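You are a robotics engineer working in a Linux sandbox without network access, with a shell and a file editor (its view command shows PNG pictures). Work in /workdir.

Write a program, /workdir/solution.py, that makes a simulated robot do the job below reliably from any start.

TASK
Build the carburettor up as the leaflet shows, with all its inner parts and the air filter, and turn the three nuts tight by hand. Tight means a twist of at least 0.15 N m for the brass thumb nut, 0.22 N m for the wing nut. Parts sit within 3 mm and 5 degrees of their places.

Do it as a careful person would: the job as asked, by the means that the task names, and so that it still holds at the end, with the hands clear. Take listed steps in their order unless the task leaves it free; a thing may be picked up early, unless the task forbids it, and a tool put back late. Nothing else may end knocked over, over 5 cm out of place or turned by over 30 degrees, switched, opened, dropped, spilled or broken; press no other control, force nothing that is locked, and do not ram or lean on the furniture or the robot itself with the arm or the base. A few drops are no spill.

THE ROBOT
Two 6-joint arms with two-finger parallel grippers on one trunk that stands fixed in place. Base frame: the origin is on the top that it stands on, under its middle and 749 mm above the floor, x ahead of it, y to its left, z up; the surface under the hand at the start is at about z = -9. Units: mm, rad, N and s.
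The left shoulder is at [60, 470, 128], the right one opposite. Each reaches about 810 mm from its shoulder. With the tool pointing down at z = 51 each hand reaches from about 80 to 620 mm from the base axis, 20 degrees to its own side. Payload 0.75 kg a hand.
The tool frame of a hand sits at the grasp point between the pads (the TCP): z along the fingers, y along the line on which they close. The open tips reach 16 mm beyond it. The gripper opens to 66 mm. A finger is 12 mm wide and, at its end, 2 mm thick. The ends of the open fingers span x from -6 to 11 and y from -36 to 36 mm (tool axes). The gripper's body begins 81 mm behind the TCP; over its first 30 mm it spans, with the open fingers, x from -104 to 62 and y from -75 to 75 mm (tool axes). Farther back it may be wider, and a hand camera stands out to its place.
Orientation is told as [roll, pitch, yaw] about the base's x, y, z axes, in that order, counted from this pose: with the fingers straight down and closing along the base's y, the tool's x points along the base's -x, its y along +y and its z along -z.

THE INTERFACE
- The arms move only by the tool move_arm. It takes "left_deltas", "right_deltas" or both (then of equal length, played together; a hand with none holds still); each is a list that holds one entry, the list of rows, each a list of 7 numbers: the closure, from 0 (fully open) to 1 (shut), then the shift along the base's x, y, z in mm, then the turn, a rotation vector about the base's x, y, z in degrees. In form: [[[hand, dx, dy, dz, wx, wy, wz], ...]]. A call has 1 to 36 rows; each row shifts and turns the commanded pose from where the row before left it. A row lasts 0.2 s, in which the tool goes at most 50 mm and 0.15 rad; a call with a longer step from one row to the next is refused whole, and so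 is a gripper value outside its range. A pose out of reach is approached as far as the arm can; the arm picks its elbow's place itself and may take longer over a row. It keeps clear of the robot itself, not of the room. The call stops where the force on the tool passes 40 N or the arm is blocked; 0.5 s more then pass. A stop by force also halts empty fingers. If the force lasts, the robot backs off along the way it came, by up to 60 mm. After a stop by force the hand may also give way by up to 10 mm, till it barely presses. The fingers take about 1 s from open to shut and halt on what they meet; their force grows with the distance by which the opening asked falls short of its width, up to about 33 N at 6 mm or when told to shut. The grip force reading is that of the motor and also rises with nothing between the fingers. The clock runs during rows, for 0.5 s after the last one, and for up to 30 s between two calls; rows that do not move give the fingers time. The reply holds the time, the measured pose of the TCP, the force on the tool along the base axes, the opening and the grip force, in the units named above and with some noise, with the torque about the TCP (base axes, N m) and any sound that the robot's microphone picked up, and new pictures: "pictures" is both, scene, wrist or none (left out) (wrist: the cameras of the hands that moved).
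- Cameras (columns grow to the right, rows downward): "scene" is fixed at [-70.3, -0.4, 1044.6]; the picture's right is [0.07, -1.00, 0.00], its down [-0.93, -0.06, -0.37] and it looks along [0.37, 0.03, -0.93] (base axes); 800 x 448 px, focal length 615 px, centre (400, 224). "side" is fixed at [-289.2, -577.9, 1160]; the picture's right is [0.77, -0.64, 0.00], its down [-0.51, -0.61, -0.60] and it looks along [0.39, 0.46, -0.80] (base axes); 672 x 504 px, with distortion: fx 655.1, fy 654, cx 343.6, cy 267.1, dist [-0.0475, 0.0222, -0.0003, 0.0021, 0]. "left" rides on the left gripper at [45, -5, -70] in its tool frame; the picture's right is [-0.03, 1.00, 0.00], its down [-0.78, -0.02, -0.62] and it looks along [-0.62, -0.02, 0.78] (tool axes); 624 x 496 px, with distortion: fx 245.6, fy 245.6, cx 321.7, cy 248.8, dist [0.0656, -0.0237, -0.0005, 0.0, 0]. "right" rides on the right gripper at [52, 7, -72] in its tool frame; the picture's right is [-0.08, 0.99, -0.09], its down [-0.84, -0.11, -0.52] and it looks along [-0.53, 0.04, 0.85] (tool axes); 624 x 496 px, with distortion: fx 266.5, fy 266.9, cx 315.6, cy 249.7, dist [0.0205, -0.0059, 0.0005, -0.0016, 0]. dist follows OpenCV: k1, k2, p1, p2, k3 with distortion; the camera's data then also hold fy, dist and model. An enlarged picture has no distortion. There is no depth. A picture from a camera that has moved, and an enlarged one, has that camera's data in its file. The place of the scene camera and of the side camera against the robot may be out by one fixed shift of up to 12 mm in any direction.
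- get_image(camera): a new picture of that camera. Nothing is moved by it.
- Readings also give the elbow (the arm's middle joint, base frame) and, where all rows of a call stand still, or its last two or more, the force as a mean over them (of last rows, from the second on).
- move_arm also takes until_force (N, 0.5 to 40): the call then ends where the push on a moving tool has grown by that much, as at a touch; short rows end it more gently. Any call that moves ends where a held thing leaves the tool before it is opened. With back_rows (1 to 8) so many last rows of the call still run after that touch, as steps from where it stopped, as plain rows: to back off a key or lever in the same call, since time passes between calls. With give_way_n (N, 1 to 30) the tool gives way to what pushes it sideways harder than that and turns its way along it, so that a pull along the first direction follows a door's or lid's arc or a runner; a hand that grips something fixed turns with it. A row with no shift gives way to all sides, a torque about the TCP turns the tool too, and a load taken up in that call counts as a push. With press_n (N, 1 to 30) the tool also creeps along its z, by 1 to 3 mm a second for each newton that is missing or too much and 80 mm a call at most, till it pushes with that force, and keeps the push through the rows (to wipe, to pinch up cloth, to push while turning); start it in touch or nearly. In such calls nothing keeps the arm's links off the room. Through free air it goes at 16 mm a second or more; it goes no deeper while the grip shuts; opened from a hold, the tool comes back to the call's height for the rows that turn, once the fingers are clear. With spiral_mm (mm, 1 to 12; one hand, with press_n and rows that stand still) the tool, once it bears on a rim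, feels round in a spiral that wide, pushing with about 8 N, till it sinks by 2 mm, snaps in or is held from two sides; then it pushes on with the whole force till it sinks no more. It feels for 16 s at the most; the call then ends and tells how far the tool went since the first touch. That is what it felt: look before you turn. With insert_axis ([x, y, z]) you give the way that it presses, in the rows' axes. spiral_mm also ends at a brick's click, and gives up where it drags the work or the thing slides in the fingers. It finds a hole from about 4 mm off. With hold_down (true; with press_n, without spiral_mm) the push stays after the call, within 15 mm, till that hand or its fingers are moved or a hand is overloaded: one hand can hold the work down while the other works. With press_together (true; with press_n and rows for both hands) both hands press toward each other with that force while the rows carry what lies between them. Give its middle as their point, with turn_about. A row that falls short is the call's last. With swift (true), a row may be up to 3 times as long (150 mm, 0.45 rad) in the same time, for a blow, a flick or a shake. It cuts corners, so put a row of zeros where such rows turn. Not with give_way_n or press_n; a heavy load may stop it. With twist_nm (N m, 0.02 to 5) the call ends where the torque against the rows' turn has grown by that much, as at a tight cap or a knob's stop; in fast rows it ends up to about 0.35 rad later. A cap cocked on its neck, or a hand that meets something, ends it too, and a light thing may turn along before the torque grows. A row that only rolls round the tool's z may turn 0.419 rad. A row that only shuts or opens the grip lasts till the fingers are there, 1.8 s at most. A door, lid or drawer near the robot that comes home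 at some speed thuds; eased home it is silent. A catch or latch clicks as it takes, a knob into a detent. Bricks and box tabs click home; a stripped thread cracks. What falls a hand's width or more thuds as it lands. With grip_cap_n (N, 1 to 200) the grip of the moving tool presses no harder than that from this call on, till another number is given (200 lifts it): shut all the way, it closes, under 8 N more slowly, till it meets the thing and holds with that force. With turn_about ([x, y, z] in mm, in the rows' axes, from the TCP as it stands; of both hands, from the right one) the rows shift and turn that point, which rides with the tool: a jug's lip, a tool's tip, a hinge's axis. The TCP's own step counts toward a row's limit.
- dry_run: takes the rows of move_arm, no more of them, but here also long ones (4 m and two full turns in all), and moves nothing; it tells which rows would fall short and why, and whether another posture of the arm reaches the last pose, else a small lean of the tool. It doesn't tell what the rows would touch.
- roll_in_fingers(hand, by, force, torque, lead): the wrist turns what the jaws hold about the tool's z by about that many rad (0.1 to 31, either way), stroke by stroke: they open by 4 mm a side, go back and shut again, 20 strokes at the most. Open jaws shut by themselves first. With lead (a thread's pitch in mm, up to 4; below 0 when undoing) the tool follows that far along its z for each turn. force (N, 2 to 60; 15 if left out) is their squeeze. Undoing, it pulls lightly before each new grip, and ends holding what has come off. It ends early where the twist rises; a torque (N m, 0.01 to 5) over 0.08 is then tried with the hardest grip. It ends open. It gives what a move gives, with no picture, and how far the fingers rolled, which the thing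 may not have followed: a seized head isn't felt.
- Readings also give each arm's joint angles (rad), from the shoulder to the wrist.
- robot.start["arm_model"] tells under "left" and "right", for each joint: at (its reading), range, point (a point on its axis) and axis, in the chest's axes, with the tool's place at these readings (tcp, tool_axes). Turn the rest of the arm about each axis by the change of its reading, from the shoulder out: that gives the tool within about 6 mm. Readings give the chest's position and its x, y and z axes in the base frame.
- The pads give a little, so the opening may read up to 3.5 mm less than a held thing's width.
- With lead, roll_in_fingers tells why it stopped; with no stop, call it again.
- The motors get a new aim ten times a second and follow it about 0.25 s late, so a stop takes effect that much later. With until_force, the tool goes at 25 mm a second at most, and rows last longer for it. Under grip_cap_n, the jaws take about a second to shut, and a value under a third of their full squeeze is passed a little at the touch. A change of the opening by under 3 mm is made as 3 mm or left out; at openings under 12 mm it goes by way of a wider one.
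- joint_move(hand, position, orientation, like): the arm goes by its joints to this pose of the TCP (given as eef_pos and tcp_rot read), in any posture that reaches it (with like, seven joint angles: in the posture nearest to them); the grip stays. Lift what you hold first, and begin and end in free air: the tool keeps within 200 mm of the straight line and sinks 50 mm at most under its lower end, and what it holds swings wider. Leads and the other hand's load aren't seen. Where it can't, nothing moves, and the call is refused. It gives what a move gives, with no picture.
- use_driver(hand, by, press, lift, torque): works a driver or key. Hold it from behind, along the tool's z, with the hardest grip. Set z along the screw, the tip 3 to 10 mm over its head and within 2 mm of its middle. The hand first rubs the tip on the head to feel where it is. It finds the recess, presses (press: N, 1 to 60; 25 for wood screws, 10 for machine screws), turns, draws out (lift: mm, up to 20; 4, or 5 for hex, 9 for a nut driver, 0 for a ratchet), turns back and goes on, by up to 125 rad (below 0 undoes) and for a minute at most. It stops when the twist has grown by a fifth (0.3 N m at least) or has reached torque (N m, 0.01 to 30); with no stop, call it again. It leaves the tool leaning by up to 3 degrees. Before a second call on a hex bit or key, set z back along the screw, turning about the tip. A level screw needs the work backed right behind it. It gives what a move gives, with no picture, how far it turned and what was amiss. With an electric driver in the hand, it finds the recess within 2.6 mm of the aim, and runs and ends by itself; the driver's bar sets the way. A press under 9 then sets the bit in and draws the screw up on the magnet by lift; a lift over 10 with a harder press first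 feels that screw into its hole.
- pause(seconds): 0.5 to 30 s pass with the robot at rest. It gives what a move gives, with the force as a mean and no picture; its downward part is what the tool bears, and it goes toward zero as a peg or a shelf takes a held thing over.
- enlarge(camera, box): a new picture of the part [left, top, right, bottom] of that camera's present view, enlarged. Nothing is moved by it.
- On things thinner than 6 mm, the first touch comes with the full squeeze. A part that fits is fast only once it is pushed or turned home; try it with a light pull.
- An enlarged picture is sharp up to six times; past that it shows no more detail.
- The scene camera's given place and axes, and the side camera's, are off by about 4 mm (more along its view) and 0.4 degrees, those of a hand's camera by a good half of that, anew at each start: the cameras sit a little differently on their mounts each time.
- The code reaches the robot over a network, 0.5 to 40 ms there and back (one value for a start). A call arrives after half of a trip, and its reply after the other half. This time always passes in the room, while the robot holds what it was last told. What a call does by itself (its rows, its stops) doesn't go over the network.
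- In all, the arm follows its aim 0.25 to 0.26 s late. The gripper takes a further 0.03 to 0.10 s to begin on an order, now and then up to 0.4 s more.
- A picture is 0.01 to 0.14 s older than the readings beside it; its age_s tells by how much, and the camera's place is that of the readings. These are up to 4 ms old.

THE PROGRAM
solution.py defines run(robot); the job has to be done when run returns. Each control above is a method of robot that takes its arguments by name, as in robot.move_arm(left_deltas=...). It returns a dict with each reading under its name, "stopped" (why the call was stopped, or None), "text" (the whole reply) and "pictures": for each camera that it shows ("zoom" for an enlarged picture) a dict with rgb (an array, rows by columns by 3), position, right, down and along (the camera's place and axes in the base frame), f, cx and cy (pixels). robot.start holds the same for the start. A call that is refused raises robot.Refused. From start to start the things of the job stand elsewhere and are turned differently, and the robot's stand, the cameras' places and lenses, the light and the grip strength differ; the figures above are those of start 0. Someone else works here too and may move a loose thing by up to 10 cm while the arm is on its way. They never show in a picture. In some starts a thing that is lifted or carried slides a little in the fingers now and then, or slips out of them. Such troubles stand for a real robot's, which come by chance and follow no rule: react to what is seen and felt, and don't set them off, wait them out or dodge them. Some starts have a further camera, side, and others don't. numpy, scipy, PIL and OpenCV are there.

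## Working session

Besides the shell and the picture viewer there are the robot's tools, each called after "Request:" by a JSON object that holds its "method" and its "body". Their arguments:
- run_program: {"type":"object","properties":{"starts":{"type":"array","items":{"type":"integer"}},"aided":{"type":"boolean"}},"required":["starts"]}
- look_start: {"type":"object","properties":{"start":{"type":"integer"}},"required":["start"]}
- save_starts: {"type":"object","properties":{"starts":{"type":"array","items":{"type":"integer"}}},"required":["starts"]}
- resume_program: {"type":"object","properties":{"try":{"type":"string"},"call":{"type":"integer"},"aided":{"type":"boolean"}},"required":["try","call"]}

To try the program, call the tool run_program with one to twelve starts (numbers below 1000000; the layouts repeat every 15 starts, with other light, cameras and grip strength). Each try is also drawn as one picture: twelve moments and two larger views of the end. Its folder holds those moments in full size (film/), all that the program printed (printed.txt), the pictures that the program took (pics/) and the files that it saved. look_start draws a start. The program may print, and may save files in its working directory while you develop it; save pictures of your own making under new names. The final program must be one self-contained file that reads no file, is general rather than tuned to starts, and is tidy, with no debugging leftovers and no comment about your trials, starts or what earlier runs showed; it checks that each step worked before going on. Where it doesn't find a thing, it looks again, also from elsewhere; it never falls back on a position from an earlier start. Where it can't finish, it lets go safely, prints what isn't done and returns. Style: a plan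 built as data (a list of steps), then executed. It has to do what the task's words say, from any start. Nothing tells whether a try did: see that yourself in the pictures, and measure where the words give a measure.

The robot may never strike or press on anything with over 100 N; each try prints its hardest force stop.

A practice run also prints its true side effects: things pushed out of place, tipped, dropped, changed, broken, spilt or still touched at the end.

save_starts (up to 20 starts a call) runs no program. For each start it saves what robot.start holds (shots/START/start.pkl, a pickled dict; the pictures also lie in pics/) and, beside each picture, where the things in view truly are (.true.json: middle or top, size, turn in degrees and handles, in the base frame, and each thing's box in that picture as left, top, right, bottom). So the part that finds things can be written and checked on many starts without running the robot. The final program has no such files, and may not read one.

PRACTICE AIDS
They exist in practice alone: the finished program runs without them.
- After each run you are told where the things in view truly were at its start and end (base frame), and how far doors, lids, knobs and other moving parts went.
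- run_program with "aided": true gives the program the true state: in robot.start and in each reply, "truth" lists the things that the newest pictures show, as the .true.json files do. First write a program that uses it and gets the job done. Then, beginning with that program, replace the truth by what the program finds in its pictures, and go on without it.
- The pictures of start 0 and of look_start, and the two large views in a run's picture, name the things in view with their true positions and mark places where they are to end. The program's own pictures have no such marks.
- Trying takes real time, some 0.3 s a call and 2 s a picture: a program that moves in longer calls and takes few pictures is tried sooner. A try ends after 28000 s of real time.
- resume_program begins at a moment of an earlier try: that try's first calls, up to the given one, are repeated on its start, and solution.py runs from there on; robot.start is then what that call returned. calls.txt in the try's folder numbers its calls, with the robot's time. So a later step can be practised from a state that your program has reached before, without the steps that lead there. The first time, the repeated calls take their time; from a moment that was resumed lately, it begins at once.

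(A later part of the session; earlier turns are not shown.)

Request:
{"method": "run_program", "body": {"starts": [8,10,12,14], "aided": true}}

```text
start 8: the program ran to its end; ended at 3278 s after 1731 calls; force stops 5, the hardest at 48 N; side effects: none; picture: runs/025_start8/film.png
truly, at the start (base frame, mm): brass emulsion tube middle [213.0, 313.0, 14.0], turned -90.0 degrees; brass emulsion tube middle [213.0, 279.0, 14.0], turned -90.0 degrees; pump spring middle [214.0, 243.0, 4.0], turned -90.0 degrees; pump plunger middle [214.0, 207.0, 6.0], turned -90.0 degrees; fuel strainer middle [92.0, 273.0, 10.0], turned -121.0 degrees; grey choke tube middle [370.0, 113.0, 7.0], turned -69.0 degrees; grey choke tube middle [168.0, 152.0, 7.0], turned -71.0 degrees; booster venturi middle [268.0, 340.0, 0.0], turned -89.0 degrees; booster venturi middle [298.0, 427.0, 0.0], turned -88.0 degrees; brass float middle [398.0, 217.0, 7.0], turned -60.0 degrees; green gasket middle [240.0, -125.0, 4.0], turned -90.0 degrees; top cover middle [198.0, -305.0, 29.0], turned -56.0 degrees; filter element middle [410.0, 362.0, 11.0], turned -125.0 degrees; filter lid middle [433.0, -88.0, 1.0], turned -83.0 degrees; brass thumb nut middle [335.0, -178.0, 2.0], turned -82.0 degrees; brass thumb nut middle [364.0, -217.0, 2.0], turned -70.0 degrees
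truly, at the end (base frame, mm): brass emulsion tube middle [243.0, 323.0, -2.0], turned 150.0 degrees; brass emulsion tube middle [274.0, 250.0, -2.0], turned -113.0 degrees; pump spring middle [260.0, 11.0, 44.0], turned -127.0 degrees; pump plunger middle [260.0, 10.0, 61.0], turned 28.0 degrees; fuel strainer middle [259.0, 110.0, 53.0], turned 145.0 degrees; grey choke tube middle [244.0, 82.0, 50.0], turned 17.0 degrees; grey choke tube middle [245.0, 38.0, 50.0], turned -26.0 degrees; booster venturi middle [285.0, 322.0, 9.0], turned -162.0 degrees; booster venturi middle [244.0, 38.0, 67.0], turned -86.0 degrees; brass float middle [296.0, 59.0, 51.0], turned -90.0 degrees; green gasket middle [268.0, 60.0, 62.0], turned -89.0 degrees; top cover middle [250.0, 60.0, 98.0], turned -90.0 degrees; filter element middle [243.0, 61.0, 96.0], turned -116.0 degrees; filter lid middle [244.0, 60.0, 119.0], turned -57.0 degrees; brass thumb nut middle [300.0, 115.0, 87.0], turned 170.0 degrees; brass thumb nut middle [301.0, 7.0, 87.0], turned 158.0 degrees
The choke tube has slipped out over its seat.
Trouble: the choke tube is not seen in its seat.
Trouble: dropped for a test.
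The booster venturi has slipped out over its seat.
Trouble: dropped for a test.
Trouble: the fingers missed the booster venturi.
Trouble: the left arm did not get there (stopped in row 5 (left hand): the force on the tool passed its limit at 48 N (the readings are from after the stop); the commanded pose is now the measured one).
Trouble: dropped for a test.
Trouble: the left arm did not get there (stopped in row 8 (left hand): the force on the tool passed its limit at 44 N (the readings are from after the stop); the commanded pose is now the measured one).
Trouble: the left arm did not get there (stopped in row 8 (left hand): the force on the tool passed its limit at 40 N (the readings are from after the stop); the commanded pose is now the measured one).
Trouble: the left arm did not get there (stopped in row 8 (left hand): the force on the tool passed its limit at 45 N (the readings are from after the stop); the commanded pose is now the measured one).
Trouble: no hand can bring the emulsion tube to its seat.
Trouble: the left arm did not get there (stopped in row 8 (left hand): the force on the tool passed its limit at 45 N (the readings are from after the stop); the commanded pose is now the measured one).
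Trouble: dropped for a test.
Trouble: the pump plunger is not seen in its seat.
Trouble: dropped for a test.
The float has slipped out over its seat.
Trouble: dropped for a test.
Trouble: dropped for a test.
Trouble: the top cover is not where it was.
Trouble: dropped for a test.
The thumb nut has slipped out over its seat.
Trouble: the fingers missed the thumb nut.
Trouble: the left arm has no free way.
Trouble: dropped for a test.
The filter lid has slipped out over its seat.
Trouble: the filter lid is not seen in its seat.
Trouble: the fingers missed the wing nut.
The carburettor is built up.

start 10: the program ran to its end; ended at 4495 s after 2263 calls; force stops 0; side effects: none; picture: runs/025_start10/film.png
truly, at the start (base frame, mm): brass emulsion tube middle [184.0, 343.0, 13.0], turned -86.0 degrees; brass emulsion tube middle [186.0, 308.0, 13.0], turned -86.0 degrees; pump spring middle [188.0, 271.0, 2.0], turned -86.0 degrees; pump plunger middle [191.0, 234.0, 5.0], turned -86.0 degrees; fuel strainer middle [50.0, 327.0, 8.0], turned -96.0 degrees; grey choke tube middle [267.0, 229.0, 5.0], turned -101.0 degrees; grey choke tube middle [388.0, 220.0, 5.0], turned -92.0 degrees; booster venturi middle [262.0, 308.0, -2.0], turned -86.0 degrees; booster venturi middle [271.0, 361.0, -2.0], turned -82.0 degrees; brass float middle [328.0, 265.0, 6.0], turned -101.0 degrees; green gasket middle [236.0, -94.0, 2.0], turned -86.0 degrees; top cover middle [208.0, -297.0, 28.0], turned -69.0 degrees; filter element middle [380.0, 396.0, 9.0], turned -75.0 degrees; filter lid middle [372.0, -70.0, -1.0], turned -83.0 degrees; brass thumb nut middle [313.0, -220.0, 0.0], turned -83.0 degrees; brass thumb nut middle [470.0, -122.0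, 0.0], turned -104.0 degrees
truly, at the end (base frame, mm): 
The choke tube has slipped out over its seat.
The booster venturi has slipped out over its seat.
Trouble: the booster venturi is not seen in its seat.
Trouble: dropped for a test.
Trouble: no hand can bring the booster venturi to its seat.
Trouble: no hand can bring the booster venturi to its seat.
The emulsion tube has slipped out over its seat.
Trouble: the emulsion tube is not seen in its seat.
Trouble: no hand can bring the emulsion tube to its seat.
Trouble: no hand can bring the emulsion tube to its seat.
The emulsion tube has slipped out over its seat.
Trouble: the emulsion tube is not seen in its seat.
The emulsion tube has slipped out over its seat.
Trouble: the emulsion tube is not seen in its seat.
Trouble: no hand can bring the emulsion tube to its seat.
Trouble: dropped for a test.
Trouble: the pump spring is not where it was.
Trouble: dropped for a test.
Trouble: no hand can bring the pump plunger to its seat.
Trouble: no hand can bring the pump plunger to its seat.
Trouble: dropped for a test.
Trouble: dropped for a test.
Trouble: no hand can bring the float to its seat.
Trouble: no hand can bring the float to its seat.
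Trouble: dropped for a test.
The top cover has slipped out over its seat.
Trouble: the top cover is not seen in its seat.
Trouble: the top cover is nowhere to be seen.
Trouble: the top cover is nowhere to be seen.
The thumb nut has slipped out over its seat.
Trouble: dropped for a test.
ine(half_x=60.8, half_y=60.8, corner=60.8, x=0.0, y=0.0), holes=(), bevel=0.0, blind=False, frame=array([[  1.,   0.,   0.,   0.],
       [  0.,   1.,   0., -25.],
       [  0.,   0.,   1.,   0.],
       [  0.,   0.,   0.,   1.]])), Prism(bottom=22, top=22, outline=Outline(half_x=43, half_y=43, corner=43, x=0.0, y=0.0), holes=(), bevel=0.0, blind=False, frame=array([[  1.,   0.,   0.,   0.],
       [  0.,   1.,   0., -25.],
       [  0.,   0.,   1.,   0.],
       [  0.,   0.,   0.,   1.]]))], mark_play=5, twin_marks=False, levels=(0,), sway=0.5, squeeze=200.0, push=0.0, twist=0.0, weight=0.3)

start 12: the program ran to its end; ended at 3030 s after 1533 calls; force stops 3, the hardest at 62 N; side effects: none; picture: runs/025_start12/film.png
truly, at the start (base frame, mm): brass emulsion tube middle [240.0, 294.0, 15.0], turned -97.0 degrees; brass emulsion tube middle [237.0, 260.0, 15.0], turned -97.0 degrees; pump spring middle [232.0, 225.0, 5.0], turned -97.0 degrees; pump plunger middle [228.0, 189.0, 8.0], turned -97.0 degrees; fuel strainer middle [240.0, 377.0, 11.0], turned -76.0 degrees; grey choke tube middle [317.0, 162.0, 8.0], turned -96.0 degrees; grey choke tube middle [287.0, 222.0, 8.0], turned -95.0 degrees; booster venturi middle [186.0, 346.0, 1.0], turned -111.0 degrees; booster venturi middle [311.0, 305.0, 1.0], turned -86.0 degrees; brass float middle [439.0, 72.0, 9.0], turned -99.0 degrees; green gasket middle [214.0, -144.0, 6.0], turned -97.0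 degrees; top cover middle [178.0, -309.0, 30.0], turned -81.0 degrees; filter element middle [404.0, 278.0, 12.0], turned -93.0 degrees; filter lid middle [351.0, -134.0, 2.0], turned -93.0 degrees; brass thumb nut middle [374.0, -232.0, 3.0], turned -108.0 degrees; brass thumb nut middle [474.0, -201.0, 3.0], turned -69.0 degrees
truly, at the end (base frame, mm): brass emulsion tube middle [267.0, 48.0, 55.0], turned -170.0 degrees; brass emulsion tube middle [259.0, 383.0, -1.0], turned 130.0 degrees; pump spring middle [145.0, 45.0, 1.0], turned -7.0 degrees; pump plunger middle [189.0, -18.0, 1.0], turned 170.0 degrees; fuel strainer middle [262.0, 87.0, 55.0], turned 147.0 degrees; grey choke tube middle [317.0, 162.0, 8.0], turned -96.0 degrees; grey choke tube middle [244.0, 61.0, 52.0], turned -171.0 degrees; booster venturi middle [239.0, 18.0, 64.0], turned -94.0 degrees; booster venturi middle [240.0, 18.0, 45.0], turned -98.0 degrees; brass float middle [291.0, 34.0, 52.0], turned -95.0 degrees; green gasket middle [264.0, 37.0, 63.0], turned -96.0 degrees; top cover middle [246.0, 39.0, 100.0], turned -97.0 degrees; filter element middle [241.0, 40.0, 98.0], turned -136.0 degrees; filter lid middle [239.0, 40.0, 120.0], turned -42.0 degrees; brass thumb nut middle [302.0, 87.0, 88.0], turned -60.0 degrees; brass thumb nut middle [290.0, -20.0, 88.0], turned 60.0 degrees
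Trouble: dropped for a test.
Trouble: the fingers missed the choke tube.
Trouble: the left arm has no free way.
Trouble: dropped for a test.
Trouble: the booster venturi is not seen in its seat.
Trouble: the booster venturi is not seen in its seat.
Trouble: the booster venturi is not where it was.
Trouble: no hand can bring the booster venturi to its seat.
Trouble: no hand can bring the booster venturi to its seat.
Trouble: dropped for a test.
Trouble: the emulsion tube is not in the fingers as it was.
Trouble: the emulsion tube is not where it was.
Trouble: dropped for a test.
Trouble: the fingers missed the pump spring.
Trouble: the pump spring is not where it was.
Trouble: the pump spring is not in the fingers as it was.
Trouble: the pump plunger is not where it was.
Trouble: the right arm did not get there (stopped in row 4 (right hand): the force on the tool passed its limit at 58 N (the readings are from after the stop); the commanded pose is now the measured one).
Trouble: the right arm did not get there (stopped in row 4 (right hand): the force on the tool passed its limit at 62 N (the readings are from after the stop); the commanded pose is now the measured one).
Trouble: dropped for a test.
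The float has slipped out over its seat.
The gasket has slipped out over its seat.
Trouble: the gasket is not seen in its seat.
The top cover has slipped out over its seat.
Trouble: dropped for a test.
The thumb nut has slipped out over its seat.
Trouble: the fingers missed the thumb nut.
Trouble: dropped for a test.
The filter lid has slipped out over its seat.
Trouble: dropped for a test.
Trouble: the left arm did not get there (stopped in row 8 (left hand): the force on the tool passed its limit at 41 N (the readings are from after the stop); the commanded pose is now the measured one).
Trouble: no hand can bring the wing nut to its seat.
The carburettor is built up.

start 14: the program ran to its end; ended at 1339 s after 601 calls; force stops 1, the hardest at 40 N; side effects: cb gasket is still touched; picture: runs/025_start14/film.png
truly, at the start (base frame, mm): brass emulsion tube middle [271.0, 396.0, 16.0], turned -129.0 degrees; brass emulsion tube middle [249.0, 369.0, 16.0], turned -129.0 degrees; pump spring middle [226.0, 340.0, 6.0], turned -129.0 degrees; pump plunger middle [203.0, 311.0, 9.0], turned -129.0 degrees; fuel strainer middle [176.0, 443.0, 12.0], turned -156.0 degrees; grey choke tube middle [131.0, 267.0, 9.0], turned -152.0 degrees; grey choke tube middle [285.0, 276.0, 9.0], turned -125.0 degrees; booster venturi middle [355.0, 350.0, 2.0], turned -148.0 degrees; booster venturi middle [407.0, 404.0, 2.0], turned -94.0 degrees; brass float middle [309.0, 195.0, 9.0], turned -151.0 degrees; green gasket middle [-75.0, 126.0, -5.0], turned -136.0 degrees; top cover middle [-91.0, -108.0, 31.0], turned -137.0 degrees; filter element middle [458.0, 253.0, 13.0], turned -129.0 degrees; filter lid middle [166.0, -24.0, 3.0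], turned -98.0 degrees; brass thumb nut middle [163.0, -176.0, 4.0], turned -136.0 degrees; brass thumb nut middle [89.0, -175.0, 4.0], turned -124.0 degrees
truly, at the end (base frame, mm): 
Trouble: dropped for a test.
Trouble: the right arm has no free way.
Trouble: the right arm has no free way.
Trouble: dropped for a test.
Trouble: no hand can bring the choke tube to its seat.
Trouble: the booster venturi is not where it was.
Trouble: dropped for a test.
Trouble: the right arm has no free way.
Trouble: the right arm has no free way.
Trouble: the right arm has no free way.
Trouble: the right arm has no free way.
Trouble: the right arm has no free way.
Trouble: the right arm has no free way.
Trouble: the right arm has no free way.
Trouble: the right arm has no free way.
The emulsion tube has slipped out over its seat.
Trouble: the emulsion tube is not seen in its seat.
Trouble: no hand can bring the emulsion tube to its seat.
Trouble: dropped for a test.
Trouble: the left arm has no free way.
Trouble: the left arm has no free way.
The pump plunger has slipped out over its seat.
Trouble: the pump plunger is not seen in its seat.
Trouble: the pump plunger is not seen in its seat.
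Trouble: no hand can bring the pump plunger to its seat.
Trouble: the left arm did not get there (out of reach).
Trouble: the left arm did not get there (out of reach).
Trouble: the left arm did not get there (out of reach).
The float has slipped out over its seat.
Trouble: dropped for a test.
Trouble: the left arm has no free way.
Trouble: the left arm has no free way.
Trouble: there is no place to put the gasket down.
Trouble: there is no place to put the gasket down.
Trouble: there is no place to put the gasket down.
Trouble: the left arm did not get there (out of reach).
Trouble: the left arm did not get there (out of reach).
Trouble: the left arm did not get there (out of reach).
Trouble: the left arm did not get there (out of reach).
Trouble: the left arm did not get there (out of reach).
Trouble: the left arm did not get there (out of reach).
ine(half_x=60.8, half_y=60.8, corner=60.8, x=0.0, y=0.0), holes=(), bevel=0.0, blind=False, frame=array([[  1.,   0.,   0.,   0.],
       [  0.,   1.,   0., -25.],
       [  0.,   0.,   1.,   0.],
       [  0.,   0.,   0.,   1.]])), Prism(bottom=22, top=22, outline=Outline(half_x=43, half_y=43, corner=43, x=0.0, y=0.0), holes=(), bevel=0.0, blind=False, frame=array([[  1.,   0.,   0.,   0.],
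       [  0.,   1.,   0., -25.],
       [  0.,   0.,   1.,   0.],
       [  0.,   0.,   0.,   1.]]))], mark_play=5, twin_marks=False, levels=(0,), sway=0.5, squeeze=200.0, push=0.0, twist=0.0, weight=0.3)
```

```bash
cd /workdir; cat > ev <<'EOF'
#!/bin/bash
# ev run from to : events only
W=${W:-150} ./lg $1 1 ${2:--1} ${3:-99} | grep -E "STEP|DROP|MISHAP|trace|plan|put down|FAILED|CRASH|shut|spare -|after press|pulled|seat " | sed 's/(the readings.*//; s/ cpu=.*//; s/stopped in row.*the force on the tool passed its limit/FORCE/'
EOF
chmod +x ev; ./ev 025_start8 0 8
```

```text
54|STEP 0 choke tube t=72
54|  plan choke tube 4.22 left [-1.27 0.19 0.46 0.03 0.99 0.28] tilt 3.99
63|  shut 31.60 of 33.16
68|DROP seat 5.41
78|  pic 23 seat 0.18 [ 0. 0.86 24.36 -1.3 -2.85 0. ]
78|MISHAP the choke tube is not seen in its seat
96|  pic 30 trace 0.74 [242.77 41.43 70.05] lean 46
96|  plan choke tube 5.16 left [-1. 0.15 0.42 -0.7 0.58 1.13] tilt 36.07
107|  shut 32.40 of 33.23
129|  pic 47 seat 0.70 [ 0.23 0.3 0.09 0.35 -0.34 0. ]
129|STEP 1 choke tube t=227
129|  plan choke tube 4.29 left [-0.89 0.55 -0.12 0.05 1.18 0.92] tilt 3.33
141|  shut 32.40 of 33.26
143|DROP lift -3.19
146|MISHAP dropped for a test
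169|  pic 53 trace 0.75 [365.73 103.4 7.28] lean 0
169|  plan choke tube 4.34 left [-0.89 0.54 -0.11 0.01 1.15 1.49] tilt 0.46
179|  shut 31.60 of 33.26
208|  pic 74 seat 0.72 [ 0.15 -0.27 0.12 0.17 -0.06 0. ]
208|STEP 2 booster venturi t=360
208|  plan booster venturi 0.24 left [-0.19 -0.1 0.9 -0.02 0.77 1.34] tilt 1.00
219|  shut 32.40 of 33.26
225|DROP seat 5.67
235|  pic 80 seat 0.68 [-0.18 -0.85 0.09 0.01 -0.18 1.52]
235|STEP 3 booster venturi t=407
235|  plan booster venturi 0.18 left [-0.58 -0.09 0.88 -0.02 0.77 1. ] tilt 0.79
247|  shut 32.40 of 33.26
249|DROP lift -30.87
252|MISHAP dropped for a test
275|  pic 86 trace 0.63 [260.54 315.53 9.8 ] lean 90
275|  plan booster venturi 5.56 left [-0.82 0.42 0.35 0.19 1.52 -2.41] tilt 42.59
288|  shut 0.00 of 33.26
288|MISHAP the fingers missed the booster venturi
311|  pic 91 trace 0.66 [240.68 315.12 9.2 ] lean 90
311|  plan booster venturi inf
311|  plan booster venturi 42.27 left [-0.79 -0.15 0.94 0.11 0.69 0.59] tilt 6.50
322|MISHAP the left arm did not get there (FORCE at 48 N 
322|FAILED
324|STEP 4 emulsion tube t=589
324|  plan emulsion tube 0.80 left [-0.92 -0.17 0.87 0.03 0.82 -0.43] tilt 3.04
337|  shut 10.10 of 11.34
339|DROP lift 15.21
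342|MISHAP dropped for a test
365|  pic 98 trace 0.68 [240.42 322.2 -1.5 ] lean 84
365|  plan emulsion tube 6.47 left [-1.07 0.2 0.66 0.39 1.16 0.47] tilt 31.67
374|MISHAP the left arm did not get there (FORCE at 44 N 
374|  plan emulsion tube 12.60 left [-1.01 0.14 0.72 0.34 1.05 0.52] tilt 24.48
382|MISHAP the left arm did not get there (FORCE at 40 N 
382|FAILED
383|STEP 5 emulsion tube t=697
383|  plan emulsion tube 19.72 left [-1.02 0.15 0.71 0.35 1.06 0.52] tilt 25.09
393|MISHAP the left arm did not get there (FORCE at 45 N 
393|  plan emulsion tube inf
393|  plan emulsion tube inf
393|MISHAP no hand can bring the emulsion tube to its seat
411|  pic 107 trace 0.66 [240.31 322.45 -1.84] lean 80
411|  plan emulsion tube 21.82 left [-1.11 0.23 0.65 0.44 1.2 0.37] tilt 35.67
420|MISHAP the left arm did not get there (FORCE at 45 N 
420|FAILED
421|STEP 6 pump spring t=809
421|  plan pump spring 10.52 left [-1. -0.04 0.79 0.04 0.77 -0.51] tilt 3.04
430|  shut 13.30 of 14.65
460|  pic 134 seat 0.52 [-0.02 -0.27 0.1 -0.44 -1.58 0. ]
460|STEP 7 pump plunger t=870
460|  plan pump plunger 0.72 left [-1.07 0.04 0.68 0.04 0.81 -0.58] tilt 3.04
472|  shut 10.10 of 11.35
474|DROP lift 3.49
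477|MISHAP dropped for a test
500|  pic 140 trace 0.76 [215.54 211.65 7.23] lean 69
500|  plan pump plunger 4.32 left [-0.6 0.03 0.89 -0.91 0.75 -1.18] tilt 33.30
512|  shut 9.80 of 11.35
561|  height after press 3.70 0.46 [-0.34 -1.35 3.7 -2.75 1.22 0. ]
594|  height after press 2.19 0.71 [-0.41 -0.6 2.19 -0.58 1.94 0. ]
600|  pic 197 seat 0.76 [-0.25 -0.25 2.13 -0.37 1.62 0. ]
619|  pic 201 seat 0.75 [-0.36 -0.15 0.94 -0.73 6.87 0. ]
637|  pic 205 seat 0.79 [-0.43 -0.15 0.99 1.92 7.26 0. ]
637|MISHAP the pump plunger is not seen in its seat
656|  pic 212 trace 0.77 [261.32 8.61 61.44] lean 8
656|  plan pump plunger 2.18 left [-1.15 0.53 -0.28 -0.01 1.26 -0.64] tilt 3.38
671|  shut 10.10 of 11.36
699|  height after press 0.59 0.84 [-0.29 -0.06 0.59 4.39 2.47 0. ]
705|  pic 233 seat 0.82 [-0.28 0.05 0.63 4.5 2.41 0. ]
722|  pic 237 seat 0.76 [-0.1 -0.27 0.15 0.46 0.86 0. ]
722|STEP 8 fuel strainer t=1254
722|  plan fuel strainer 0.65 left [-1.43 -0.28 0.98 0.01 0.87 -0.12] tilt 0.34
733|  shut 14.00 of 14.85
735|DROP lift 28.14
738|MISHAP dropped for a test
761|  pic 243 trace 0.78 [ 94.34 257.12 0.84] lean 89
761|  plan fuel strainer 4.64 left [-1.38 0.24 0.57 -0.02 1.26 -0.07] tilt 28.72
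772|  shut 14.00 of 14.85
806|  pic 268 seat 0.69 [ 0.12 -0.27 0.17 0.19 0.1 0. ]
```

```bash
cd /workdir && ls && wc -l src/* && cat build.py && cat lg ev && ls runs 2>/dev/null | tail -30
```

```text
build.py
dev
ev
exp.py
lg
m.py
pics
runs
sh.py
shots
solution.py
src
src_bak1
src_bak2
start0
tm.py
v
   102 src/10_geometry.py
    50 src/15_kinematics.py
   227 src/20_shapes.py
   105 src/25_parts.py
   230 src/30_vision.py
    95 src/35_search.py
   116 src/40_calibration.py
   216 src/50_arm.py
   271 src/60_bench.py
   228 src/70_planning.py
   147 src/75_scout.py
   427 src/80_job.py
    38 src/90_plan.py
  2252 total
#!/usr/bin/env python
"""build.py [first last [run-to-resume]] | final"""
import glob,sys,re
src=''.join(open(f).read() for f in sorted(glob.glob('/workdir/src/[1-9]*.py')))
a=sys.argv[1:]
if a[:1]==['final']:
    src=''.join(l for l in src.splitlines(True) if not l.rstrip().endswith('#D'))
else:
    first,last=(int(a[0]),int(a[1])) if a else (0,16); aims='None'
    if len(a)>2:
        L=open(f'/workdir/runs/{a[2]}/log.txt').read().splitlines()
        k=[i for i,l in enumerate(L) if f'|STEP {first} ' in l][0]
        import os,base64,zlib
        f=f'/workdir/runs/{a[2]}/state{first}.pkl'
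        if os.path.exists(f): aims=repr(base64.b64encode(zlib.compress(open(f,'rb').read())).decode())
        n=len(open(f'/workdir/runs/{a[2]}/calls.txt').read().splitlines()); total=int(L[-1].split('|')[1])
        print('resume at call',int(L[k].split('|')[1])+n-total)
    import os; src+=f'\nFIRST, LAST, STATE, DROPS = {first}, {last}, {aims}, {os.environ.get("DROPS",0)}\n'+open('/workdir/dev/debug.py').read()
compile(src,'solution.py','exec'); open('/workdir/solution.py','w').write(src); print(len(src.splitlines()),'lines')
#!/bin/bash
# lg run [level] [from-step] [to-step]
awk -F'|' -v L=${2:-1} -v A=${3:--1} -v B=${4:-99} 'BEGIN{s=-1} $3~/^STEP/{split($3,w," "); s=w[2]} $1<=L && s>=A && s<=B {sub(/^[^|]*\|/,""); print}' /workdir/runs/$1/log.txt | cut -c1-${W:-260}
#!/bin/bash
# ev run from to : events only
W=${W:-150} ./lg $1 1 ${2:--1} ${3:-99} | grep -E "STEP|DROP|MISHAP|trace|plan|put down|FAILED|CRASH|shut|spare -|after press|pulled|seat " | sed 's/(the readings.*//; s/ cpu=.*//; s/stopped in row.*the force on the tool passed its limit/FORCE/'
010_start0
011_start0
011_start22
012_start0
012_start22
013_start0
014_start0
015_start0
016_start0
017_start0
018_start0
019_start0
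020_start0
021_start0
021_start22
021_start3
022_start0
022_start1
022_start22
022_start3
023_start107
023_start109
023_start110
023_start111
024_start0
024_start1
025_start10
025_start12
025_start14
025_start8
```

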